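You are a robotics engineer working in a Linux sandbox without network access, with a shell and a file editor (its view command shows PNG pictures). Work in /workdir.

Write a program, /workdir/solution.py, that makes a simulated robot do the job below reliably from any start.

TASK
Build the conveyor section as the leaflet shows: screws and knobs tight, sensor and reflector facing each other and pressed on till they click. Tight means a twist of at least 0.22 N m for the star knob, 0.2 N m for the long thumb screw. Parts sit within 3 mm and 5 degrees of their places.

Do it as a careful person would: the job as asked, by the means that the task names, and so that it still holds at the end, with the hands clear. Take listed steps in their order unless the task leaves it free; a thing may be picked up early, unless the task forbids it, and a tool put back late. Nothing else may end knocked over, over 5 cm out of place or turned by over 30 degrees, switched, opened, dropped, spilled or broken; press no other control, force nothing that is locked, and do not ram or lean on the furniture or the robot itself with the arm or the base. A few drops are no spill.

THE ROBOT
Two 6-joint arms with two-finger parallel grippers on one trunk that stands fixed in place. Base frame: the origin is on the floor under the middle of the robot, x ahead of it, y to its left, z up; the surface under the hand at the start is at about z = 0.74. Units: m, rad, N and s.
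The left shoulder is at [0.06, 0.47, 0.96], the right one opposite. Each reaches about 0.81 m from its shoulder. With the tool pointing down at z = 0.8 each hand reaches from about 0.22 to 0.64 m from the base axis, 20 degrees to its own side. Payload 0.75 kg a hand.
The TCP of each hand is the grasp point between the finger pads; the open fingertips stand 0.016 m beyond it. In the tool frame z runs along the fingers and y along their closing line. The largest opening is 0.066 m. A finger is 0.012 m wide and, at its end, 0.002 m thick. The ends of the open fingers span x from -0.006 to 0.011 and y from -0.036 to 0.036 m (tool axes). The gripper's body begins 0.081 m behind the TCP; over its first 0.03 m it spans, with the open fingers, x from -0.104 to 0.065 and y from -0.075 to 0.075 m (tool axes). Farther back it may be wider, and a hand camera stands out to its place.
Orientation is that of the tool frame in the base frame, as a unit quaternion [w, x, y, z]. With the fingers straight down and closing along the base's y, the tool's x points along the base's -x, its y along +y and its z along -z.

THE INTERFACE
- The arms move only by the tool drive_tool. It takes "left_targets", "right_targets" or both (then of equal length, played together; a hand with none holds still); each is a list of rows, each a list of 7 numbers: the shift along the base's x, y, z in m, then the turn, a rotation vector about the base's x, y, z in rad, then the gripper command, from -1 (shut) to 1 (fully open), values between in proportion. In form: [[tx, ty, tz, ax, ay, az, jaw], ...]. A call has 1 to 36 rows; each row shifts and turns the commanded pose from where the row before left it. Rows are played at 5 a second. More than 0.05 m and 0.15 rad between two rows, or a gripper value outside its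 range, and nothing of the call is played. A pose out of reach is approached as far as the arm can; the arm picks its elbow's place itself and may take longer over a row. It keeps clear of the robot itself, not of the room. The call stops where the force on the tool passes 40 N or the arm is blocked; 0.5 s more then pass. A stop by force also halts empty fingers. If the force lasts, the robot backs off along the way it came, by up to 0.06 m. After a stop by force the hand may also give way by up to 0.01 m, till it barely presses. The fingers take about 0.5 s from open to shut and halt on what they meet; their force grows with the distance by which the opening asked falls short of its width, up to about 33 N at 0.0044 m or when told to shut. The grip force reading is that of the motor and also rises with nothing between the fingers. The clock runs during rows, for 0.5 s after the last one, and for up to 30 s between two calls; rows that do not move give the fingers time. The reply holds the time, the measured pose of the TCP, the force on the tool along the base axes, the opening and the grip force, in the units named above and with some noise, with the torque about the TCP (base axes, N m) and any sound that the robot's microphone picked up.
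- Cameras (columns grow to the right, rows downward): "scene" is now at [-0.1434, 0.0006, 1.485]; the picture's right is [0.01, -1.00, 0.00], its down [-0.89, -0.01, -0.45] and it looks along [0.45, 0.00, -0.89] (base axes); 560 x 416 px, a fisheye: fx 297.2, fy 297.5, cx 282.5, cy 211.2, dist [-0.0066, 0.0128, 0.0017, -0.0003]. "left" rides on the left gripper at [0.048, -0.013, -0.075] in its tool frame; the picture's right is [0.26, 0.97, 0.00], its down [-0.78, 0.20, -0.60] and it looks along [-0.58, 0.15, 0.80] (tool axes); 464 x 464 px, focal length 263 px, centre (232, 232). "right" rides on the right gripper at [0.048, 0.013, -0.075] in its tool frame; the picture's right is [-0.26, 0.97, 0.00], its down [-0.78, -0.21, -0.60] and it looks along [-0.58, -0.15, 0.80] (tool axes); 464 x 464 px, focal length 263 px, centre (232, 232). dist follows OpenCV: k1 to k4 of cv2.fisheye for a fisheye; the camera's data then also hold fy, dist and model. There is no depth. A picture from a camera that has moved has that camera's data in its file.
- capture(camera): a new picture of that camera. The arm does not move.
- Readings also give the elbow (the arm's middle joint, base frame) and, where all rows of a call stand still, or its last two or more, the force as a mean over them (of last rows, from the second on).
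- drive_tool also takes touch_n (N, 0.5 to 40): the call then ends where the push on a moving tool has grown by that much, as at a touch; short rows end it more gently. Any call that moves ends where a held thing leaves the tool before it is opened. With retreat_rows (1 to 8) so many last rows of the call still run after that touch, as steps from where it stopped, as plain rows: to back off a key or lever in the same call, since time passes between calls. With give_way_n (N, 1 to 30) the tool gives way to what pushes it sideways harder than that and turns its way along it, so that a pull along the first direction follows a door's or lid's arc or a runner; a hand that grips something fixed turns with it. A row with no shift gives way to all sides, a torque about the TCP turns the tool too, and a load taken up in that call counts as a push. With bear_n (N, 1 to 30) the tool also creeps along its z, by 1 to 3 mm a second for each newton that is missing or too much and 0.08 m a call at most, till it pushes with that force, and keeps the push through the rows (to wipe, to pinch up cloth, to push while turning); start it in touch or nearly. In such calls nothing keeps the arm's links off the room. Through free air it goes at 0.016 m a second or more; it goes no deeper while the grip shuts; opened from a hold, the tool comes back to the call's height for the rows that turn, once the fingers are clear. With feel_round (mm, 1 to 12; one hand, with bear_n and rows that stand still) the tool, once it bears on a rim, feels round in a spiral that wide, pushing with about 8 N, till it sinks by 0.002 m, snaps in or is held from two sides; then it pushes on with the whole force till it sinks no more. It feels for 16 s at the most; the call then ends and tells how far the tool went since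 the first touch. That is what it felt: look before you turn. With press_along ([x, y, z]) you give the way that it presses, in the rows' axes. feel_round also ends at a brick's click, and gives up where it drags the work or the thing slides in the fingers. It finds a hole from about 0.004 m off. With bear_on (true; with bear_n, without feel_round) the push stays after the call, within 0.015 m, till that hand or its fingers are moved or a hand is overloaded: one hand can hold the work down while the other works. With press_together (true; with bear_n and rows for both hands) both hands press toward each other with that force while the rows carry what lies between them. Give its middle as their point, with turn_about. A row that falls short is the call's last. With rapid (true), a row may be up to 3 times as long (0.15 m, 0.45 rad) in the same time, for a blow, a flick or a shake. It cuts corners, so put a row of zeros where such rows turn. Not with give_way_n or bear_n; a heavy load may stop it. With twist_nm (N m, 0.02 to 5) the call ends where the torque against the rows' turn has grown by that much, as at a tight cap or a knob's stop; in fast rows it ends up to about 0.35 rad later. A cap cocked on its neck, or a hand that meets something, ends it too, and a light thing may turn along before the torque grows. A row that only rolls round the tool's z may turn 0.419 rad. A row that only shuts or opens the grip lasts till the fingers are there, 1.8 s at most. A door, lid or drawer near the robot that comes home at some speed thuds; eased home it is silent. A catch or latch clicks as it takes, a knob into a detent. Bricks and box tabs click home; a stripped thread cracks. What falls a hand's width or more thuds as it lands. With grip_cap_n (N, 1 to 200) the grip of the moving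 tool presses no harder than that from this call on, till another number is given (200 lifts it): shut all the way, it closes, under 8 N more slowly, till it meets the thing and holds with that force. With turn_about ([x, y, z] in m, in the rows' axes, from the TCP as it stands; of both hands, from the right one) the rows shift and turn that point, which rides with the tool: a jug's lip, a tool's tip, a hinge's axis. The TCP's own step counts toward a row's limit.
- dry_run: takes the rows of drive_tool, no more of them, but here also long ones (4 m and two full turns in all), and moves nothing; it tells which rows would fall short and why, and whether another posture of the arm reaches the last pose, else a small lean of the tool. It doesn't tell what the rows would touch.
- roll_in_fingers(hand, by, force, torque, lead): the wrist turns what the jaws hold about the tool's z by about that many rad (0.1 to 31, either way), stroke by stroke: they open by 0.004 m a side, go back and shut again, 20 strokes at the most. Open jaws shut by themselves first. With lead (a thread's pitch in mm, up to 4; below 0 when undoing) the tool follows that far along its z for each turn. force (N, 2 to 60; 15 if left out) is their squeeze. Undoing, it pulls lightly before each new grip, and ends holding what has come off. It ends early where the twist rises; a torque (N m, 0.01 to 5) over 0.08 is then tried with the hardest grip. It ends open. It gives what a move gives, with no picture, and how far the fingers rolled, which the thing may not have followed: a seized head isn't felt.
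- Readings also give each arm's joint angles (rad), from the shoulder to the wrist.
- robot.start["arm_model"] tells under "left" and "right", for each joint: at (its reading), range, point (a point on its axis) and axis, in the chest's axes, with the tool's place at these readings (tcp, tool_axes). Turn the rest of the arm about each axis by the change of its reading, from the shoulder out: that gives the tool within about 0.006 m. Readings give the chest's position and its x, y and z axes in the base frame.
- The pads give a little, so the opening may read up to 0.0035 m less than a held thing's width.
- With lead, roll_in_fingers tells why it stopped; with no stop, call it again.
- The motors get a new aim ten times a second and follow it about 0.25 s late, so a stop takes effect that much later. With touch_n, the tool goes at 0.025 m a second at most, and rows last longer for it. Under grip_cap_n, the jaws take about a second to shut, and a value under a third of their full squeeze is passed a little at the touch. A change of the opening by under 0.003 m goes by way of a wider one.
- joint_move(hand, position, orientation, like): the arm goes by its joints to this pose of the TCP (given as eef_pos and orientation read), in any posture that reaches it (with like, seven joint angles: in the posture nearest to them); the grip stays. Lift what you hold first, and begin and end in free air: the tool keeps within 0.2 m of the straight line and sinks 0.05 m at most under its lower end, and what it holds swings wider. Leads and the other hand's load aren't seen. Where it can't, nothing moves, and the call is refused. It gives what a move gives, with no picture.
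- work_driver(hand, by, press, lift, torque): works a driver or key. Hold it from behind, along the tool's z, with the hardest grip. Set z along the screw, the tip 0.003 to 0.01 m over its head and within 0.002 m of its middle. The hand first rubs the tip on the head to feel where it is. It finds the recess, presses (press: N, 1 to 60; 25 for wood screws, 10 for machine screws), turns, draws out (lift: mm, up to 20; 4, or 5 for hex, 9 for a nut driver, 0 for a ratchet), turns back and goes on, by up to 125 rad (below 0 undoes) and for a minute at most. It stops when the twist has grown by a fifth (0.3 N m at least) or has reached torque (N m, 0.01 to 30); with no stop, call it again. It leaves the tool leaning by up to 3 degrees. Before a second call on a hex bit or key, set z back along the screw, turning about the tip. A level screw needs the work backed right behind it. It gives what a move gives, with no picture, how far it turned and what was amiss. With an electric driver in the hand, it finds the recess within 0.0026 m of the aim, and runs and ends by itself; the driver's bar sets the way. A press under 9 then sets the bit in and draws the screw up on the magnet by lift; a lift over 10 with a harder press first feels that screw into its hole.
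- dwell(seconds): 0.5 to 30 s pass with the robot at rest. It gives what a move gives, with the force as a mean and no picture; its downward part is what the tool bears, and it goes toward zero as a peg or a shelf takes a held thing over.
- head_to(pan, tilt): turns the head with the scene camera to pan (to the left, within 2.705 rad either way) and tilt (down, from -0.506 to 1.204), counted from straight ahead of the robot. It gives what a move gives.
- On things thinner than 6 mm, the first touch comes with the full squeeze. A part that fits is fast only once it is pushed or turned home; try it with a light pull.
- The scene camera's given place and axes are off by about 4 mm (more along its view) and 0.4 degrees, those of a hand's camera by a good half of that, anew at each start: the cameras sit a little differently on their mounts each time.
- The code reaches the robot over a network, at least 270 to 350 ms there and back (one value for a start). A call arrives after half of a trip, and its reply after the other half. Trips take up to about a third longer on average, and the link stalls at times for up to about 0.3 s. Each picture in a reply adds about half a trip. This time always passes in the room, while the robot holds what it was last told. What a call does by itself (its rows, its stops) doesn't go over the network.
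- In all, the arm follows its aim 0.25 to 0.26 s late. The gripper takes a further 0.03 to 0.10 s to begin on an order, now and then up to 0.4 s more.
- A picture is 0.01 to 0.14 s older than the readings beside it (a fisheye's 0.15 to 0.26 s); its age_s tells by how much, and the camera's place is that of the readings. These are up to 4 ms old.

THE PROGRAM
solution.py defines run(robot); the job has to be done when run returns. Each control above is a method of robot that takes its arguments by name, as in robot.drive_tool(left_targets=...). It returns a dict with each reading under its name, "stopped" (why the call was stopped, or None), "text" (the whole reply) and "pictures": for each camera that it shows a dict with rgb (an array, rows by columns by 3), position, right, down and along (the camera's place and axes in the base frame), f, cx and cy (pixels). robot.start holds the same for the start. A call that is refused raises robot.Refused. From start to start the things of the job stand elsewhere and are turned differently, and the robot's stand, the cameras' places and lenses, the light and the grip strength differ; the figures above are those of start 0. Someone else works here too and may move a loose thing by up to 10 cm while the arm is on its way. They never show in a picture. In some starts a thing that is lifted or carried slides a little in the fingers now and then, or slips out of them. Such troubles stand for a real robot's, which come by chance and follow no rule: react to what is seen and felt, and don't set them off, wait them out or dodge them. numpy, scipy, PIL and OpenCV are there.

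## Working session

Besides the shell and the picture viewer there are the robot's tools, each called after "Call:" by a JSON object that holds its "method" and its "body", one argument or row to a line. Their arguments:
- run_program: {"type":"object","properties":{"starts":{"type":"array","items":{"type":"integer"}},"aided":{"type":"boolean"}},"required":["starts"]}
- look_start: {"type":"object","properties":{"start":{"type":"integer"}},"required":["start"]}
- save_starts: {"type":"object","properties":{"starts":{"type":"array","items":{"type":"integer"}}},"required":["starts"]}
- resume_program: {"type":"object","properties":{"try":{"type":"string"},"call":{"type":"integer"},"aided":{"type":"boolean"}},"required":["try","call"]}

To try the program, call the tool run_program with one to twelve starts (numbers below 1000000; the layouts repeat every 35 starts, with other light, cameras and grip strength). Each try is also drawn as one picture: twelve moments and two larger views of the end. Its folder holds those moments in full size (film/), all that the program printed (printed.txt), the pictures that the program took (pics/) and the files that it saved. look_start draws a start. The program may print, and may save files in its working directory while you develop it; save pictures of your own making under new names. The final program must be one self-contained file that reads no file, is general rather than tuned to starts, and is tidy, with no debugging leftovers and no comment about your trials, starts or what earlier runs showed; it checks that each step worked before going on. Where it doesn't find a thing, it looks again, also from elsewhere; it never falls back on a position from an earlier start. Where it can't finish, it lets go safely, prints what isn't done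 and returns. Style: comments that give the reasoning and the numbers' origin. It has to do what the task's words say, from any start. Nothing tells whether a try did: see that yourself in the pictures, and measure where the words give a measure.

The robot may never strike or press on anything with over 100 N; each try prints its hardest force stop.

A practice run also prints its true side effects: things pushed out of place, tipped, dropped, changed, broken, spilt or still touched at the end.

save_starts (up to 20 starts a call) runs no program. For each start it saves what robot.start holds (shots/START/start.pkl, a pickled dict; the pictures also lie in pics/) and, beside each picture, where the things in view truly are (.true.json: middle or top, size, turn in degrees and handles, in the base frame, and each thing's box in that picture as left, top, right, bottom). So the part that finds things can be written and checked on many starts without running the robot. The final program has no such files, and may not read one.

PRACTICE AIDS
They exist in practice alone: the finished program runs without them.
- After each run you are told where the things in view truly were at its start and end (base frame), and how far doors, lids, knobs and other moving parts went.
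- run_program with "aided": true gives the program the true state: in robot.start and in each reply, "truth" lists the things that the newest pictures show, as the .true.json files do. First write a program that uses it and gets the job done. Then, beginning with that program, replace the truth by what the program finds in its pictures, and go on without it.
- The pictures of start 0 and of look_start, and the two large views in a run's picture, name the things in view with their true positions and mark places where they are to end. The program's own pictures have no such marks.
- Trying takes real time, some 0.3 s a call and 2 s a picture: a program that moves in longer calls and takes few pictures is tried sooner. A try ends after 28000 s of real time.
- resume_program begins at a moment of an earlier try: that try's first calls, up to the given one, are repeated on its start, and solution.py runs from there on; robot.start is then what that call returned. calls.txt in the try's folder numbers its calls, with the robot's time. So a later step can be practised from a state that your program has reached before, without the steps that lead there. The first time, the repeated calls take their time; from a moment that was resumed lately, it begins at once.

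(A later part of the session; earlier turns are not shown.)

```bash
RAIL_TOP = WALL_TOP + 22


def leaflet_places(far):
    """All places in the leaflet's order. far is the sign of the frame's y on the side away from the robot."""
    across = rot(EZ * 90 * DEG)
    sides = ((far, "far"), (-far, "near"))
    places = [Place(f"roller {k + 1}", ROLLER, at(x, 0, AXLE_Z, across), 0.0143) for k, x in enumerate(SLOTS)]
    places += [Place("end stop", STOP, at(HOLE_X, 0, PLATE_TOP), 0)]
    places += [Place(f"{name} thumb screw", SCREW, at(HOLE_X, m * HOLE_Y, PLATE_TOP), 0.008) for m, name in sides]
    places += [Place(f"{name} rail", RAIL, at(STUD, m * WALL_Y, WALL_TOP), 0.034) for m, name in sides]
    places += [Place(f"{name} star knob", KNOB, at(STUD, m * WALL_Y, STUD_TOP - 1.5), 0.0015) for m, name in sides]
    eyes = {-1: Place("light sensor", SENSOR, at(SENSOR_PIN, -WALL_Y, RAIL_TOP, across), 0.012),
            1: Place("reflector", REFLECTOR, at(SENSOR_PIN, WALL_Y, RAIL_TOP, across.T), 0.012)}
    return places + [eyes[m] for m, _ in sides]


def dragged(F, site, step):
    """The frame's poses while a point of it is drawn by step over the table. It turns about its centre of
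    friction, 20 mm toward the end plate, like a body whose feet are 0.15 m from there (fitted to trial pulls)."""
    poses = [F]
    for _ in range(5):
        centre = carry(F, (0.02, 0, 0))
        n = np.cross(EZ, carry(F, site) - centre)
        slide = step / 5 - n * (n @ step / 5) / (0.15 ** 2 + n @ n)
        F = shifted(swivelled(F, centre, EZ * (n @ slide) / 0.15 ** 2), slide)
        poses.append(F)
    return poses


class Job(Hands):
    def __init__(self, robot):
        super().__init__(Rig(robot))
        self.places, self.fitted, self.tight = [], {}, set()  # fitted and tight go by the places' names

    # -- step 1: the frame

    def awkwardness(self, F, owners):
        """What a pose of the frame costs in handovers, and how far the screws and knobs are beyond an upright hand."""
        points = carry(F, [place.seat[:3, 3] for place in self.places])[:, :2]
        reach = np.array([np.linalg.norm(points - arm.shoulder[:2], axis=1) for arm in self.arms])
        own = reach[owners, np.arange(len(points))]
        turned = np.array([place.kind in (SCREW, KNOB) for place in self.places])
        limits = np.array([UPRIGHT_REACH if place.kind is KNOB else 0.68 for place in self.places])
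        return ramp(own - limits, -0.03, 0).sum(), reach.min(0)[turned].max() - UPRIGHT_REACH

    def plan_pull(self):
        """The pull that brings the screws and studs within reach of an upright hand with the least ado:
        (arm, grasp, the frame's poses on the way, the loose parts that have to go first)."""
        F, sight = self.rig.frame, self.overview()
        loose = [t for t in self.things if t.seat is None]
        sight.account_for([solid for solid in self.solids() if solid[0] is not ROLLER.shape], 4)
        taken = ~sight.bare & (sight.plan(sight.open, 0) > 0.5)
        fixed = GRID[grown(~grown(~taken, 1), 1) | ~sight.bench][::3]
        fixed = np.vstack([fixed] + [carry(t.T, t.shape.skin)[:, :2] for t in loose if t.kind in (BLOCK, LEAFLET)])
        fixed = fixed[(np.abs(fixed - F[:2, 3]) < (0.4, 0.45)).all(1)]
        fixed = fixed[(np.abs((fixed - F[:2, 3]) @ F[:2, :2]) > FRAME.bounds[1][:2] + 0.008).any(1)]
        skins = [(t, carry(t.T, t.shape.skin)[:, :2]) for t in loose if t.kind.grasps]

        def touches(poses, points, margin):
            return any((np.abs((points - T[:2, 3]) @ T[:2, :2]) < FRAME.bounds[1][:2] + margin).all(1).any() for T in poses)

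        owners = self.owners()
        wall = -WALL_Y * np.sign(F[0, 1])
        options = []
        for u, dx, dy in product((-123, -73, -23, 27, 77, 114), np.arange(-0.24, 0.03, 0.01), np.arange(-0.18, 0.181, 0.012)):
            site = np.array([u, wall, 48]) * MM
            poses = dragged(F, site, np.array([dx, dy, 0]))
            handovers, beyond = self.awkwardness(poses[-1], owners)
            askew = abs(wrap(2 * heading(poses[-1]) + math.pi)) / 2
            options.append((handovers + 200 * max(beyond + 0.012, 0) + 8 * math.hypot(dx, dy) + 6 * askew, site, poses))
        best = (np.inf,)
        for cost, site, poses in sorted(options, key=lambda o: o[0]):
            if cost > best[0]:
                break
            if touches(poses[1:], fixed, 0.007):
                continue
            in_way = [t for t, points in skins if touches(poses[1:], points, 0.008) or touches(poses[-1:], points, 0.015)]
            cost += 1.5 * len(in_way) + 1.5 * touches(poses[-1:], fixed, 0.018)
            for arm, yaw, lean in product(self.arms, (0, 180), range(-42, 43, 7)) if cost < best[0] else ():
                R = rot(EZ * yaw * DEG) @ DOWN @ rot(EY * lean * DEG)
                grasp = pose(R, site - R @ PAD)
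                strains = [strain(arm, raised(T @ grasp, up)) for T in (F, poses[-1]) for up in (0, 0.04)]
                if None not in strains and cost + 0.5 * max(strains) < best[0]:
                    solids = [(t.shape, t.T) for t in self.things if t not in in_way] + [(FRAME, F)]
                    if hand_clearance(F @ grasp, 0.04, solids) > 0.002:
                        best = (cost + 0.5 * max(strains), arm, grasp, poses, in_way)
        if len(best) == 1:
            raise Trouble("there is no room to bring the frame within reach")
        say("pull", "%.1f" % best[0], best[1].side, best[2][:3, 3], F[:2, 3], "to", best[3][-1][:2, 3], "%.0f" % (heading(best[3][-1]) / DEG), self.awkwardness(best[3][-1], owners), [t.name for t in best[4]])
        return best[1:]

    def owners(self):
        """For each place, the index of the arm on whose side its part lies. Rails can go to either side."""
        owners = []
        for place in self.places:
            ys = [t.centre[1] for t in self.things if t.kind is place.kind]
            owners.append(int(np.mean(ys) < 0) if ys and place.kind is not RAIL else 0)
        return owners

    def pull(self, arm, grasp, poses):
        self.use(arm)
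        arm.set_jaws(0.04)
        self.go(arm, raised(poses[0] @ grasp, 0.045))
        seen = self.sight_frame(self.look(arm))
        if seen is None:
            raise Trouble("the frame is no longer where it was")
        arm.settle(raised(seen @ grasp, 0.045), 0.002)
        stopped = arm.move(seen @ grasp, 0.06)
        if stopped or abs(arm.grip(0) - 0.021) > 0.005:
            raise Trouble("the fingers did not get hold of the frame's wall")
        arm.grip_width = arm.width()
        # The soft arm has to be aimed some 12 mm ahead to overcome the frame's friction.
        ahead = 0.012 * unit((poses[-1] @ grasp - poses[0] @ grasp)[:3, 3])
        stops = [poses[0] @ grasp] + [shifted(T @ grasp, ahead) for T in poses[1:]]
        path = [inverse(arm.shoulder, nudged(a, gap(b, a) * s)) for a, b in zip(stops, stops[1:]) for s in np.arange(1, 6) / 5]
        stopped = arm.follow(path + path[-1:] * 2, free=False)
        say("  pulled", stopped, mmdeg(gap(arm.tool(), poses[-1] @ grasp)), arm.reading("wrist_force"))
        reached = min(poses, key=lambda T: norm(gap(arm.tool(), T @ grasp)[:3]))
        self.rig.frame_moved(0.007, 0.04, shifted(reached, gap(arm.tool(), reached @ grasp)[:3] * (1, 1, 0)))
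        self.let_go(arm, 0.05 * EZ)
        self.check_frame()
        say("  frame", self.rig.frame[:2, 3], "%.1f" % (heading(self.rig.frame) / DEG), self.awkwardness(self.rig.frame, self.owners()))

    def bring_frame_near(self):
        """Screws and knobs can only be turned by an upright hand, which does not reach as far as the frame stands."""
        for _ in range(5):
            if self.awkwardness(self.rig.frame, self.owners())[1] < 0.006:
                return
            arm, grasp, poses, in_way = self.plan_pull()
            for thing in sorted(in_way, key=lambda t: t.centre[0]):
                self.inspect(thing)
                goal = poses[-1] @ next(p.seat for p in self.places if p.kind is thing.kind)
                shoulder = self.nearest_arm(goal[:3, 3]).shoulder[:2]
                self.shift(thing, [(cost + 3 * abs(np.clip(norm(T[:2, 3] - shoulder), 0.3, 0.48) - norm(T[:2, 3] - shoulder))
                                    + 0.3 * norm(T[:2, 3] - thing.centre[:2]), T)
                                   for cost, T in self.free_places(thing.kind, swept(poses, 0.03))])
            self.pull(arm, grasp, poses)
        raise Trouble("the frame could not be brought within reach")

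    # -- steps 2 to 7: what all parts have in common

    def align(self, arm, seat, rise):
        """Holds the part over its seat, seeing both in one picture. Gives the tool's pose for the part when seated."""
        self.go(arm, raised(self.rig.frame @ seat @ inv(arm.held), rise + 0.004))
        goal = None
        for k in range(3):
            view = self.see_held(arm)
            seen = self.sight_frame(view)
            if seen is None:
                self.rig.frame_moved(0.008, 0.03)
                seen = self.sight_frame(view)
            if seen is None:
                raise Trouble("the frame is no longer where it was")
            last, goal = goal, seen @ seat @ inv(arm.held)
            say("  align", mmdeg(gap(seen @ seat, arm.tool() @ arm.held)), "lean %.0f" % (angle_between(goal[:3, 2], -EZ) / DEG))
            arm.settle(raised(goal, rise + 0.002 * (k == 0)), 0.7 * MM, 2)
            if k and norm(gap(goal, last)[:3]) < 1.2 * MM:
                break
        return goal

    def landings(self, arm, goal, entry, count, exact=False):
        """Sets the held part down on its rim again and again, and yields the tool's offset from the goal each time.
        The joints stick, so it lands a millimetre or so off its aim and cannot be slid. The readings tell where it
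        landed, and the next aim is the likeliest spot that is left. With exact, stray landings are not yielded."""
        steps = np.arange(-4, 4.1, 0.25) * MM
        spots = np.stack(np.meshgrid(steps, steps), -1).reshape(-1, 2)
        odds, bias = np.exp(-0.5 * (spots ** 2).sum(1) / (1.2 * MM) ** 2), np.zeros(2)
        for k in range(count):
            aim = spots[np.argmax(odds)]
            target = shifted(goal, np.r_[aim + bias, entry])
            stopped = arm.follow([inverse(arm.shoulder, raised(target, z * MM)) for z in (4, 4, 2, 0, -2.5, -5)], free=False)
            if stopped or not arm.holds():
                raise Trouble(f"the {arm.thing.name} could not be set down ({stopped or 'it slipped'})")
            error = gap(arm.tool(), goal)[:3]
            say("   peck", k, aim / MM, mmdeg(gap(arm.tool(), goal)))
            bias += 0.4 * (aim - error[:2])
            if not exact or norm(aim - error[:2]) < (0.6 + 0.06 * k) * MM:
                yield error
                odds *= 1 - 0.85 * np.exp(-0.5 * ((spots - error[:2]) ** 2).sum(1) / (0.7 * MM) ** 2)

    def insert(self, arm, seat, entry):
        """Gets the held part into its holes and down on its seat. Gives the tool's pose there."""
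        for _ in range(3):
            goal = self.align(arm, seat, entry + 0.003)
            for error in self.landings(arm, goal, entry, 10):
                if error[2] < entry - 0.003:
                    goal = shifted(goal, error * (1, 1, 0))
                    arm.move(raised(goal, -0.003), 0.03, free=False)
                    say("  down", mmdeg(gap(arm.tool(), goal)), arm.reading("wrist_force"))
                    if gap(arm.tool(), goal)[2] < 0.003 and arm.holds():
                        return goal
                    break
            arm.move(raised(goal, entry + 0.006), 0.04, free=False)
            arm.reset_aim()
            self.rig.frame_moved(0.0015, 0.005)
        raise Trouble(f"the {arm.thing.name} would not go into its place")

    def see_seated(self, arm, thing, seat):
        """Measures a released part against the frame in one picture; gives its pose on the frame."""
        thing.seat = seat
        self.rig.frame_moved(0.001, 0.003)
        for attempt in range(2):
            view = self.look_at(thing.kind, self.rig.frame @ seat, 0.2, arm) if attempt else self.look(arm)
            seen = self.sight_frame(view)
            thing.T = (self.rig.frame if seen is None else seen) @ seat
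            found = max((fit(view, thing.shape, T, spread((2.5, 2.5, 1.5), (2, 2, 4)))
                         for T in spins(thing.T, EZ, range(0, 72, 9) if thing.kind is KNOB else [0])), key=lambda f: f.score)
            self.rig.note("seated " + thing.name, view, found, thing)
            if found.score > 0.5 * arm.keenness:
                return seat @ inv(thing.T) @ found.T
        self.lose(thing)

    def fit_part(self, place):
        if self.missing(place.kind) and not self.spare_parts(place.kind):
            self.seek([place.kind])
        spare = self.spare_parts(place.kind)
        if not spare:
            raise Trouble(f"no {place.kind.name} was found")
        thing = min(spare, key=lambda t: norm(t.centre - self.rig.frame[:3, 3]))
        arm = self.fetch(thing, place.seat, upright=place.kind is KNOB)
        seat = inv(self.rig.frame) @ self.best_goal(arm, self.rig.frame @ place.seat)
        {STOP: self.lay_stop, SCREW: self.stand_screw, KNOB: self.start_knob,
         SENSOR: self.press_on, REFLECTOR: self.press_on}.get(place.kind, self.drop_in)(arm, thing, seat, place.entry)
        self.fitted[place.name] = thing

    def spare_parts(self, kind):
        return [t for t in self.things if t.kind is kind and t not in self.fitted.values()]

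    # -- and what is their own

    def drop_in(self, arm, thing, seat, entry):
        """Rollers and rails."""
        self.insert(arm, seat, entry)
        self.let_go(arm)
        self.see_seated(arm, thing, seat)

    def lay_stop(self, arm, thing, seat, entry):
        """Nothing guides the stop, and the screws need its holes over the threads."""
        goal = self.align(arm, seat, 0.004)
        next(self.landings(arm, goal, entry, 14, exact=True), None)
        self.let_go(arm)
        thing.seat = self.see_seated(arm, thing, seat)
        thing.seat[2] = seat[2]
        off = max(norm((carry(thing.seat, hole) - carry(seat, hole))[:2]) for hole in np.outer((-1, 1), EY) * HOLE_Y * MM)
        say("  stop off %.1f" % (off / MM))
        thing.seat = flat(*thing.seat[:2, 3], heading(thing.seat), seat[2, 3])
        if off > 1.6 * MM:
            raise Trouble(f"the end stop came to lie {off / MM:.1f} mm off its holes")

    def stand_screw(self, arm, thing, seat, entry):
        """The screw stands in the stop's hole until it is gripped anew from above."""
        hole = carry(self.fitted["end stop"].seat, (0, seat[1, 3], 0))
        seat = pose(seat[:3, :3], (hole + seat[:3, 3]) / 2)
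        self.insert(arm, seat, entry)
        self.let_go(arm, -0.035 * arm.tool()[:3, 2])
        self.see_seated(arm, thing, seat)

    def start_knob(self, arm, thing, seat, entry):
        """The knob would fall off the stud, so it is held until a light pull shows that the thread has caught."""
        seat = min(spins(seat, EZ, range(0, 360, 4)),
                   key=lambda S: abs(inverse(arm.shoulder, self.rig.frame @ S @ inv(arm.held))[5] + STROKE - 0.1))
        for _ in range(2):
            goal = self.align(arm, seat, entry + 0.004)
            for error in self.landings(arm, goal, entry, 8, exact=True):
                stopped = arm.roll(STROKE, twist_nm=0.3)
                arm.reset_aim()
                low = arm.tool()
                arm.follow([inverse(arm.shoulder, raised(low, z * MM)) for z in (3, 6, 6)], free=False)
                say("   knob", stopped, mmdeg(gap(low, goal))[:3], "pull", mmdeg(gap(arm.tool(), low))[:3], arm.reading("wrist_force"), self.rig.heard.strip())
                caught = gap(arm.tool(), low)[2] < 2.5 * MM
                arm.reset_aim()
                if caught:
                    arm.grip(arm.grip_width + SPARE)
                    arm.thing, thing.seat = None, raised(seat, -PITCH)
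                    return
                arm.roll(inverse(arm.shoulder, goal)[5])
        raise Trouble("the star knob's thread would not catch")

    def press_on(self, arm, thing, seat, entry):
        """The sensor and the reflector. They are never pulled at, since a light pull takes them off again."""
        self.rig.heard = ""
        goal = self.insert(arm, seat, entry)
        for depth in (6, 10, 15):
            if "snap" not in self.rig.heard:
                arm.follow([inverse(arm.shoulder, raised(goal, -depth * MM))] * 2, free=False)
        if "snap" not in self.rig.heard:
            raise Trouble(f"the {thing.name} did not click")
        self.let_go(arm)
        turn = gap(self.see_seated(arm, thing, seat), seat)[5]
        say("  eye", self.rig.heard.split(), "%.1f" % (turn / DEG))
        if "pop" in self.rig.heard.rpartition("snap")[2] or abs(turn) > 4 * DEG:
            raise Trouble(f"the {thing.name} is not fast and square on its pin")

    def tighten(self, place):
        """Turns a screw or knob stroke by stroke until the twist is well over what the task asks."""
        thing = self.fitted[place.name]
        height, width, travel = (0.064, 0.025, 0.008) if thing.kind is SCREW else (0.0195, 0.035, 0.0085)
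        axis = self.rig.frame @ thing.seat
        arm = self.nearest_arm(axis[:3, 3])
        self.use(arm)

        def upright(z, turn):
            T = pose(rot(EZ * (arm.azimuth(axis[:3, 3]) - turn)) @ DOWN, np.r_[axis[:2, 3], z + height + PAD[2]])
            return T

        z, lowest = axis[2, 3], (self.rig.frame @ place.seat)[2, 3] - travel
        if norm(gap(arm.tool(), upright(z, 0))[:3]) > 0.01:
            arm.set_jaws(width + SPARE)
            self.go(arm, raised(upright(z, -STROKE), 0.03))
            axis = self.rig.frame @ self.see_seated(arm, thing, thing.seat)
            arm.settle(raised(upright(z, -STROKE), 0.03), 1.2 * MM, 2)
            arm.move(upright(z, -STROKE), 0.06)
        stops = 0
        for stroke in range(14):
            arm.grip(width + SPARE)
            arm.roll(-STROKE)
            arm.reset_aim()
            arm.settle(upright(z, -STROKE), 1.2 * MM, 2)
            reading, start, idle = arm.grip(0), arm.joints()[5], arm.twist()
            if abs(reading + 0.0015 - width) > 0.005:
                raise Trouble(f"the grip on the {thing.name} closed to {reading / MM:.0f} mm")
            arm.follow([inverse(arm.shoulder, raised(arm.tool(), -0.002))], free=False)
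            stopped = arm.roll(start + 0.6, 0.05, twist_nm=0.35) if stops else arm.roll(STROKE, twist_nm=0.3)
            turned = arm.joints()[5] - start
            z = max(z - PITCH * turned / (2 * math.pi), lowest)
            thing.seat[2, 3] = z - TABLE
            say("%6.1f stroke" % self.rig.last["t"], stroke, "w %.1f" % (reading / MM), "turned %.2f" % turned, idle, "%.2f" % arm.twist(), mmdeg(gap(arm.tool(), upright(z, 0)))[:3], arm.reading("wrist_force"), stopped and stopped[:40], self.rig.heard.strip())
            stops = stops + 1 if stopped else 0
            arm.reset_aim()
            if stops == 2:
                break
        arm.grip_width = width
        self.let_go(arm)
        if stops < 2:
            raise Trouble(f"the {thing.name} turns without getting tight")
        self.see_seated(arm, thing, thing.seat)
        self.tight.add(place.name)

    # -- the order of things

    def prepare(self):
        for arm in self.arms:
            arm.reset_aim()
            self.park(arm)
        self.find_frame()
        from_head = self.rig.frame
        for arm in self.arms:
            self.calibrate(arm)
        self.head_fix = self.rig.frame @ inv(from_head)
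        for thing in self.things:
            thing.T = self.head_fix @ thing.T
        self.places = leaflet_places(int(np.sign(self.rig.frame[0, 1])))
        self.seek(list(STOCK))

    def next_step(self):
        """The first thing in the leaflet's order that is not done: (its name, a method, its arguments), or None.
        Both screws are stood in their holes before either is tightened, while the stop can still shift."""
        if not self.places:
            return "finding the parts", self.prepare, ()
        self.fitted = {name: t for name, t in self.fitted.items() if t in self.things and t.seat is not None}
        for place in self.places:
            for earlier in self.places[:self.places.index(place)]:
                waits = earlier.kind is place.kind is SCREW and place.name not in self.fitted
                if earlier.kind in (SCREW, KNOB) and earlier.name not in self.tight and not waits:
                    return f"tightening the {earlier.name}", self.tighten, (earlier,)
            if place.name not in self.fitted:
                if self.awkwardness(self.rig.frame, self.owners())[1] > 0.012:
                    return "bringing the frame near", self.bring_frame_near, ()
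                return f"fitting the {place.name}", self.fit_part, (place,)
        return None

    def work(self):
        failures = {}
        while step := self.next_step():
            name, method, arguments = step
            checkpoint(self, name)
            try:
                method(*arguments)
            except Trouble as trouble:
                print(f"While {name}: {trouble}.")
                say("TROUBLE", name, trouble)
                failures[name] = failures.get(name, 0) + 1
                for _ in range(3):
                    try:
                        self.recover()
                        if "frame" in str(trouble) and self.places:
                            self.check_frame()
                        break
                    except Trouble as further:
                        print(f"Then: {further}.")
                        say("TROUBLE then", further)
                if failures[name] == 4:
                    break
        self.use(None)
        left = [p.name for p in self.places if p.name not in self.fitted or p.kind in (SCREW, KNOB) and p.name not in self.tight]
        print("The conveyor section is built." if self.places and not left else f"Not done: {', '.join(left) or 'anything'}.")


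def run(robot):
    robot = Counted(robot)
    Job(robot).work()
E
sed -i "s/self.n=n; s.start=robot.start/XX/; s/s.r=robot; s.n=n; s.start=robot.start/s.r=robot; s.n=n; s.start=robot.start; s.Refused=robot.Refused/" dev/dbg.py; grep -n "Counted" dev/dbg.py | head -3; ./mk.sh solution.py; python3 -c "import solution"; wc -l solution.py
```

```text
39:class Counted:
51:        if isinstance(o,Counted): return ('robot',0)
2087 solution.py
```

```bash
cd /workdir; ls; wc -l src/*.py dev/dbg.py; cat mk.sh
```

```text
dev
mk.sh
old
pics
runs
shots
solution.py
src
start0
   137 src/p1_math.py
   303 src/p2_vision.py
   198 src/p3_parts.py
   156 src/p4_overview.py
   319 src/p5_robot.py
   260 src/p6_bench.py
   231 src/p7_hands.py
   410 src/p8_job.py
    73 dev/dbg.py
  2087 total
#!/bin/bash
# mk.sh out extra...
out=$1; shift
cat /workdir/src/p*.py /workdir/dev/dbg.py "$@" > $out
```

```bash
cd /workdir; cat src/p1_math.py src/p2_vision.py
```

```text
import math
from collections import namedtuple
from functools import cached_property, lru_cache
from itertools import product

import cv2
import numpy as np
from scipy.spatial.transform import Rotation

MM = 0.001
DEG = math.pi / 180
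TABLE = 0.74  # height of the bench, from the robot's description
EX, EY, EZ = np.eye(3)


# ---------------------------------------------------------------- geometry
# Poses are 4 x 4 matrices in the base frame unless their name says otherwise.

def rot(vector):
    if np.ndim(vector) > 1:
        return Rotation.from_rotvec(vector).as_matrix()
    return cv2.Rodrigues(np.asarray(vector, float))[0]


def rotvec(matrix):
    return Rotation.from_matrix(matrix).as_rotvec()


def pose(R=np.eye(3), p=(0, 0, 0)):
    T = np.eye(4)
    T[:3, :3], T[:3, 3] = R, p
    return T


def flat(x, y, yaw=0.0, z=TABLE):
    return pose(rot(EZ * yaw), (x, y, z))


def at(x=0, y=0, z=0, R=np.eye(3)):
    """A pose given in millimetres."""
    return pose(R, np.array([x, y, z]) * MM)


def inv(T):
    return pose(T[:3, :3].T, -T[:3, :3].T @ T[:3, 3])


def carry(T, points):
    return np.asarray(points) @ T[:3, :3].T + T[:3, 3]


def shifted(T, step):
    return pose(T[:3, :3], T[:3, 3] + step)


def raised(T, height):
    return shifted(T, EZ * height)


def spins(T, axis, degrees):
    """T turned about one of its own axes by each of these angles."""
    return [T @ pose(rot(axis * d * DEG)) for d in degrees]


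def swivelled(T, point, turn):
    """T turned about a point by a rotation vector."""
    return pose(rot(turn), point) @ shifted(T, -point)


def nudged(T, d):
    """T shifted by d[:3] and turned about its own origin by d[3:], both in base axes."""
    return pose(rot(d[3:]) @ T[:3, :3], T[:3, 3] + d[:3])


def gap(A, B):
    """The nudge that takes B to A."""
    return np.r_[A[:3, 3] - B[:3, 3], rotvec(A[:3, :3] @ B[:3, :3].T)]


def norm(v):
    return float(np.linalg.norm(v))


def unit(v):
    v = np.asarray(v, float)
    return v / np.maximum(np.linalg.norm(v, axis=-1, keepdims=True), 1e-12)


def heading(T):
    return math.atan2(T[1, 0], T[0, 0])


def wrap(angle):
    return (angle + math.pi) % (2 * math.pi) - math.pi


def angle_between(a, b):
    return math.acos(np.clip(unit(a) @ unit(b), -1, 1))


# ---------------------------------------------------------------- arm kinematics
# Link lengths and joint ranges are those of robot.start["arm_model"]. Joint angles
# here are six, and all count the same way round on both arms.

SIGN = {"left": 1, "right": -1}
UPPER_ARM, ELBOW_OFFSET, FOREARM, HAND = 0.3, 0.0595, 0.3, 0.1997
JOINT_LOW = np.array([-3.05, -1.81, 0.04, -3.05, -1.83, -3.05])
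JOINT_HIGH = np.array([3.05, 1.22, 3.10, 3.05, 2.19, 3.05])
DOWN = np.diag([-1.0, 1.0, -1.0])


def forward(shoulder, q):
    """The tool's pose at joint angles q, and its Jacobian."""
    links = ((2, (0, 0, 0)), (1, (ELBOW_OFFSET, 0, UPPER_ARM)), (1, (0, 0, FOREARM)),
             (2, (0, 0, 0)), (1, (0, 0, 0)), (2, (0, 0, HAND)))
    R, p, points, axes = np.eye(3), shoulder, [], []
    for angle, (axis, link) in zip(q, links):
        points.append(p)
        axes.append(R[:, axis])
        c, s = math.cos(angle), math.sin(angle)
        R = R @ ([[c, -s, 0], [s, c, 0], [0, 0, 1]] if axis == 2 else [[c, 0, s], [0, 1, 0], [-s, 0, c]])
        p = p + R @ link
    return pose(R, p), np.vstack([np.cross(axes, p - np.array(points)).T, np.transpose(axes)])


def inverse(shoulder, T):
    """Joint angles for a tool pose with the elbow up; past its reach the arm is left nearly straight."""
    w = T[:3, 3] - HAND * T[:3, 2] - shoulder
    upper, offset = math.hypot(ELBOW_OFFSET, UPPER_ARM), math.atan2(ELBOW_OFFSET, UPPER_ARM)
    bend = math.acos(np.clip((w @ w - upper ** 2 - FOREARM ** 2) / (2 * upper * FOREARM), -1, 0.998))
    swing = math.atan2(w[1], w[0])
    pitch = (math.atan2(math.hypot(w[0], w[1]), w[2]) - offset
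             - math.atan2(FOREARM * math.sin(bend), upper + FOREARM * math.cos(bend)))
    W = (rot(EZ * swing) @ rot(EY * (pitch + bend + offset))).T @ T[:3, :3]
    return np.array([swing, pitch, bend + offset, math.atan2(W[1, 2], W[0, 2]),
                     math.acos(np.clip(W[2, 2], -1, 1)), math.atan2(W[2, 1], -W[2, 0])])


# ---------------------------------------------------------------- pictures and outlines

class Shape:
    """A thing's outline for edge matching, and the solids that can hide it. Sizes go in as mm."""

    def __init__(self, spacing):
        self.spacing = spacing
        self.points, self.tangents = np.zeros((0, 3)), np.zeros((0, 3))
        self.boxes, self.rods = [], []

    def path(self, *corners):
        for a, b in zip(np.array(corners[:-1], float), np.array(corners[1:], float)):
            count = max(1, round(norm(b - a) / self.spacing))
            along = (np.arange(count)[:, None] + 0.5) / count
            self.points = np.vstack([self.points, (a + (b - a) * along) * MM])
            self.tangents = np.vstack([self.tangents, np.tile(unit(b - a), (count, 1))])

    def ring(self, centre, radius, axis=2):
        count = max(10, round(2 * math.pi * radius / self.spacing))
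        turn = np.arange(count + 1) * 2 * math.pi / count
        circle = np.c_[np.cos(turn), np.sin(turn), 0 * turn] * radius / math.cos(math.pi / count)
        for a, b in zip(np.roll(circle, axis + 1, 1)[:-1] + centre, np.roll(circle, axis + 1, 1)[1:] + centre):
            self.points = np.vstack([self.points, (a + b) / 2 * MM])
            self.tangents = np.vstack([self.tangents, unit(b - a)])

    def box(self, a, b, edges=False):
        low, high = np.minimum(a, b), np.maximum(a, b)
        self.boxes.append((low * MM, high * MM))
        if edges:
            around = [(low[0], low[1]), (high[0], low[1]), (high[0], high[1]), (low[0], high[1])]
            for z in (low[2], high[2]):
                self.path(*[(*c, z) for c in around + around[:1]])
            for c in around:
                self.path((*c, low[2]), (*c, high[2]))

    def rod(self, start, length, radius, axis=2, rims=(), outline=True):
        """A cylinder along one of the thing's axes; rims names the ends (0, 1) that show as edges."""
        count = max(2, round(length / self.spacing)) if outline else 0
        self.rods.append((np.array(start) * MM, length * MM, radius * MM, axis, count))
        for end in rims:
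            self.ring(np.array(start) + np.eye(3)[axis] * length * end, radius, axis)

    def outline(self, eye):
        """Edge points with their tangents; a cylinder's two side lines depend on the eye's place."""
        points, tangents = [self.points], [self.tangents]
        for start, length, radius, axis, count in self.rods:
            along = np.eye(3)[axis]
            out = eye - start - along * (eye - start)[axis]
            cos = min(radius / max(norm(out), 1e-9), 1.0)
            line = start + np.outer((np.arange(count) + 0.5) / max(count, 1) * length, along)
            for side in (-1, 1):
                sideways = side * math.sqrt(1 - cos ** 2) * np.cross(along, unit(out))
                points.append(line + radius * (cos * unit(out) + sideways))
                tangents.append(np.tile(along, (count, 1)))
        return np.vstack(points), np.vstack(tangents)

    def hides(self, points, eye, grow=-0.4 * MM):
        """Which points have one of the solids between them and the eye."""
        ray = eye - points
        ray = np.where(np.abs(ray) < 1e-9, 1e-9, ray)
        hidden = np.zeros(len(points), bool)
        if self.boxes:
            low, high = np.array(self.boxes).transpose(1, 0, 2)
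            t0 = (low - grow - points[:, None]) / ray[:, None]
            t1 = (high + grow - points[:, None]) / ray[:, None]
            hidden |= (np.minimum(t0, t1).max(2).clip(0) < np.maximum(t0, t1).min(2).clip(None, 1)).any(1)
        for start, length, radius, axis, _ in self.rods:
            o, d = np.roll(points - start, -axis - 1, 1), np.roll(ray, -axis - 1, 1)
            a, b = (d[:, :2] ** 2).sum(1), (o[:, :2] * d[:, :2]).sum(1)
            root = np.sqrt((b ** 2 - a * ((o[:, :2] ** 2).sum(1) - (radius + grow) ** 2)).clip(0))
            t0, t1 = (-grow - o[:, 2]) / d[:, 2], (length + grow - o[:, 2]) / d[:, 2]
            enter = np.maximum((-b - root) / a, np.minimum(t0, t1)).clip(0)
            hidden |= enter < np.minimum((-b + root) / a, np.maximum(t0, t1)).clip(None, 1)
        return hidden

    def distance(self, points):
        """Each point's distance from the solids; 0 inside them."""
        nearest = np.full(len(points), np.inf)
        if self.boxes:
            low, high = np.array(self.boxes).transpose(1, 0, 2)
            outside = np.maximum(low - points[:, None], points[:, None] - high).clip(0)
            nearest = np.sqrt((outside ** 2).sum(2).min(1))
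        for start, length, radius, axis, _ in self.rods:
            o = np.roll(points - start, -axis - 1, 1)
            nearest = np.minimum(nearest, np.hypot((np.hypot(o[:, 0], o[:, 1]) - radius).clip(0),
                                                   np.maximum(-o[:, 2], o[:, 2] - length).clip(0)))
        return nearest

    @cached_property
    def bounds(self):
        corners = np.vstack([self.points] + [np.array(box) for box in self.boxes])
        return corners.min(0), corners.max(0)

    @cached_property
    def middle(self):
        return sum(self.bounds) / 2

    @cached_property
    def solids(self):
        """The corners of each solid."""
        corners = [np.array([(x, y, z) for x, y, z in product(*np.transpose(box))]) for box in self.boxes]
        circle = [(math.cos(a), math.sin(a)) for a in np.arange(12) * math.pi / 6]
        for start, length, radius, axis, _ in self.rods:
            corners.append(start + np.roll([(radius * c, radius * s, h) for c, s in circle for h in (0, length)], axis + 1, 1))
        return corners

    @cached_property
    def size(self):
        return norm(self.bounds[1] - self.bounds[0])

    @cached_property
    def skin(self):
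        """A thinned set of surface points, for collision checks."""
        points = np.vstack([self.outline(self.middle + eye)[0] for eye in np.eye(3)])
        return points[np.unique(np.round(points / 0.008), axis=0, return_index=True)[1]]


class View:
    """One picture with its camera's pose T (columns: right, down, along)."""

    EDGE = 0.02  # the slope of sqrt(brightness) per pixel at which an edge counts half

    def __init__(self, picture):
        self.rgb = np.asarray(picture["rgb"])
        self.focal = np.array([picture["f"], picture.get("fy", picture["f"])])
        self.centre = np.array([picture["cx"], picture["cy"]]) - 0.5
        self.fisheye = picture.get("dist")
        u, _, v = np.linalg.svd(np.c_[picture["right"], picture["down"], picture["along"]])
        self.T = pose(u @ v, picture["position"])
        self.blind = np.zeros(self.rgb.shape[:2], np.uint8)  # pixels that the fingers cover
        self.screens = []  # (shape, pose) of things known to stand in the view
        # Scaled to a like brightness, and the root evens out the grain of dark and bright parts.
        level = np.percentile(self.rgb[::4, ::4].max(2), 75)
        smooth = cv2.GaussianBlur(np.sqrt(self.rgb.astype(np.float32) * (0.6 / max(level, 30)) + 0.01), (0, 0), 0.7)
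        self.gx = cv2.Sobel(smooth, -1, 1, 0, scale=1 / 8)
        self.gy = cv2.Sobel(smooth, -1, 0, 1, scale=1 / 8)
        self.maps = None

    def pixels(self, points):
        P = carry(inv(self.T), points)
        if self.fisheye is None:
            return P[..., :2] / np.maximum(P[..., 2:], 1e-3) * self.focal + self.centre
        radius = np.maximum(np.linalg.norm(P[..., :2], axis=-1, keepdims=True), 1e-9)
        angle = np.arctan2(radius, P[..., 2:])
        bent = angle * np.polyval([*self.fisheye[::-1], 1], angle ** 2)
        return P[..., :2] / radius * bent * self.focal + self.centre

    def sees(self, pixels):
        i = np.round(pixels).astype(int)
        ok = (i >= 2).all(-1) & (i < np.array(self.blind.shape[::-1]) - 2).all(-1)
        ok[ok] = self.blind[i[ok][:, 1], i[ok][:, 0]] == 0
        return ok

    def normals(self, points, tangents):
        along = unit(self.pixels(points + 1e-4 * tangents) - self.pixels(points))
        return np.stack([-along[..., 1], along[..., 0]], -1)

    def cone(self, shape, T):
        """The direction in which a shape is seen, and roughly its angular radius."""
        ray = carry(T, shape.middle) - self.T[:3, 3]
        distance = norm(ray)
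        return ray / distance, 0.6 * shape.size / distance

    def edges(self, shape, T):
        """The visible edge points of a shape at pose T, and their tangents."""
        eye = carry(inv(T), self.T[:3, 3])
        local, tangents = shape.outline(eye)
        points = carry(T, local)
        keep = np.flatnonzero(self.sees(self.pixels(points)))
        keep = keep[~shape.hides(local[keep], eye)]
        sight, size = self.cone(shape, T)
        for other, where in self.screens:
            other_sight, other_size = self.cone(other, where)
            if norm(sight - other_sight) < size + other_size and (other is not shape or norm(where[:3, 3] - T[:3, 3]) > 0.015):
                back = inv(where)
                keep = keep[~other.hides(carry(back, points[keep]), carry(back, self.T[:3, 3]), grow=0.5 * MM)]
        return points[keep], tangents[keep] @ T[:3, :3].T

    def match(self, pixels, normals, reach):
        """For each point the offset along its normal to the likeliest parallel edge, and that edge's weight."""
        steps = np.arange(-reach - 1, reach + 1.01, 0.5)
        along = np.c_[normals[:, 1], -normals[:, 0]]
        gx = gy = 0
        for k in (-1.2, 0, 1.2):
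            where = ((pixels + k * along)[:, None] + normals[:, None] * steps[:, None]).astype(np.float32)
            gx = gx + cv2.remap(self.gx, where, None, cv2.INTER_LINEAR) / 3
            gy = gy + cv2.remap(self.gy, where, None, cv2.INTER_LINEAR) / 3
        across, beside = (np.linalg.norm(gx * d[:, 0, None, None] + gy * d[:, 1, None, None], axis=2)
                          for d in (normals, along))
        g = (across - beside).clip(0)
        mid = g[:, 1:-1]
        weight = mid ** 2 / (mid ** 2 + self.EDGE ** 2) * (mid > g[:, :-2]) * (mid >= g[:, 2:])
        k = np.argmax(weight * np.exp(-0.5 * (steps[1:-1] / (0.6 * reach)) ** 2), 1)
        row = np.arange(len(pixels))
        a, b, c = g[row, k], g[row, k + 1], g[row, k + 2]
        peak = 0.25 * (a - c) / np.minimum(a - 2 * b + c, -1e-9)
        return steps[k + 1] + peak * (weight[row, k] > 0), weight[row, k]

    def agreement(self, points, tangents):
        """Mean edge strength under each of several outlines (first axis); quick and blurred, for searching."""
        if self.maps is None:
            self.maps = []
            for turn in np.arange(8) * math.pi / 8:
                c, s = math.cos(turn), math.sin(turn)
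                g = (np.linalg.norm(self.gx * c + self.gy * s, axis=2)
                     - 1.5 * np.linalg.norm(self.gy * c - self.gx * s, axis=2)).clip(0)
                self.maps.append(cv2.GaussianBlur(g * g / (g * g + self.EDGE ** 2), (0, 0), 1.6))
            self.maps = np.array(self.maps)
        middle = len(points) // 2
        normals = self.normals(points[middle], tangents)
        bins = np.round(np.arctan2(normals[:, 1], normals[:, 0]) / (math.pi / 8)).astype(int) % 8
        pixels = self.pixels(points)
        seen = self.sees(pixels)
        i = np.round(pixels).astype(int) * seen[..., None]
        return np.where(seen, self.maps[bins, i[..., 1], i[..., 0]], 0.08).mean(1)


class Fit:
    """A pose found by edge matching. score is the share of the outline that met an edge,
    count the number of visible outline points, and sureness the inverse covariance of a nudge."""

    def __init__(self, T, score=0.0, count=0, sureness=np.zeros((6, 6))):
        self.T, self.score, self.count, self.sureness = T, score, count, sureness


def spread(shift_mm, turn_deg, axes=np.eye(3)):
    """Inverse covariance of a nudge with these deviations along and about the given axes."""
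    W = np.zeros((6, 6))
    W[:3, :3] = axes @ np.diag(1 / (np.ones(3) * shift_mm * MM) ** 2) @ axes.T
    W[3:, 3:] = axes @ np.diag(1 / (np.ones(3) * turn_deg * DEG) ** 2) @ axes.T
    return W


def robust_step(J, offsets, weights, reach, prior, pull):
    """Weighted least squares that discounts stray matches. Neighbouring points err alike,
    so each counts as if it were only good to the search reach."""
    step = np.zeros(J.shape[1])
    for _ in range(4):
        w = weights / (1 + ((offsets - J @ step) / (0.4 * reach)) ** 2) / reach ** 2
        step = np.linalg.solve((J.T * w) @ J + prior, (J.T * w) @ offsets + prior @ pull)
    score = np.mean(weights * np.exp(-0.5 * ((offsets - J @ step) / 0.8) ** 2))
    return step, float(score), (J.T * w) @ J


def fit(view, shape, T, prior, expected=None, reaches=(6, 4, 3, 2, 1.5, 1.5)):
    """Pulls a shape from pose T onto the picture's edges, held to the expected pose by the prior."""
    expected = T if expected is None else expected
    for reach in reaches:
        points, tangents = view.edges(shape, T)
        if len(points) < 12:
            return Fit(T)
        pixels, normals = view.pixels(points), view.normals(points, tangents)
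        offsets, weights = view.match(pixels, normals, reach)
        J = np.stack([((view.pixels(points + 1e-5 * e) - pixels) * normals).sum(1) / 1e-5 for e in np.eye(3)], 1)
        J = np.c_[J, np.cross(points - T[:3, 3], J)]
        step, score, sureness = robust_step(J, offsets, weights, reach, prior, gap(expected, T))
        T = nudged(T, step)
    return Fit(T, score, len(points), sureness)


def search(view, shape, T, span, turns, keep=4):
    """The likeliest poses among T slid up to span over the table and turned about the vertical."""
    step = 2.5 * norm(T[:3, 3] - view.T[:3, 3]) / view.focal[0]  # the edge maps are that many pixels wide
    grid = np.arange(-math.ceil(span / step), math.ceil(span / step) + 1) * step
    slides = np.array([(x, y, 0) for x in grid for y in grid])
    middle = carry(T, shape.middle)
    found = []
    for turn in turns:
        turned = swivelled(T, middle, EZ * turn)
        points, tangents = view.edges(shape, turned)
        if len(points) >= 12:
            some = slice(None, None, 1 + len(points) // 160)
            scores = view.agreement(points[some] + slides[:, None], tangents[some])
            for _ in range(keep):
                k = np.argmax(scores)
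                found.append((scores[k], turn, slides[k], shifted(turned, slides[k])))
                scores[np.linalg.norm(slides - slides[k], axis=1) < 2.5 * step] = -1
    size = np.ptp(shape.points, axis=0).max() / 2
    chosen = []
    for _, turn, slide, where in sorted(found, key=lambda f: -f[0]):
        if len(chosen) < keep and all(norm(slide - s) + abs(wrap(turn - t)) * size > 2.4 * step for t, s, _ in chosen):
            chosen.append((turn, slide, where))
    return [where for _, _, where in chosen]


def search_aim(view, shape, T, keep=6):
    """The likeliest poses if the camera is aimed up to 7 degrees otherwise than it reads."""
    points, tangents = view.edges(shape, T)
    if len(points) < 12:
        return []
    some, eye = slice(None, None, 1 + len(points) // 250), view.T[:3, 3]
    grid = np.arange(-32, 33, 2.5) / view.focal[0]
    turns = np.array([(a, b, c * DEG) for a in grid for b in grid for c in (-6, -4, -2, 0, 2, 4, 6)])
    Rs = rot(turns @ view.T[:3, :3].T)
    scores = view.agreement(np.einsum("kij,nj->kni", Rs, points[some] - eye) + eye, tangents[some])
    found = []
    for _ in range(keep):
        k = np.argmax(scores)
        found.append(pose(Rs[k], eye - Rs[k] @ eye) @ T)
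        scores[np.linalg.norm((turns - turns[k])[:, :2], axis=1) < 7 / view.focal[0]] = -1
    return found
```

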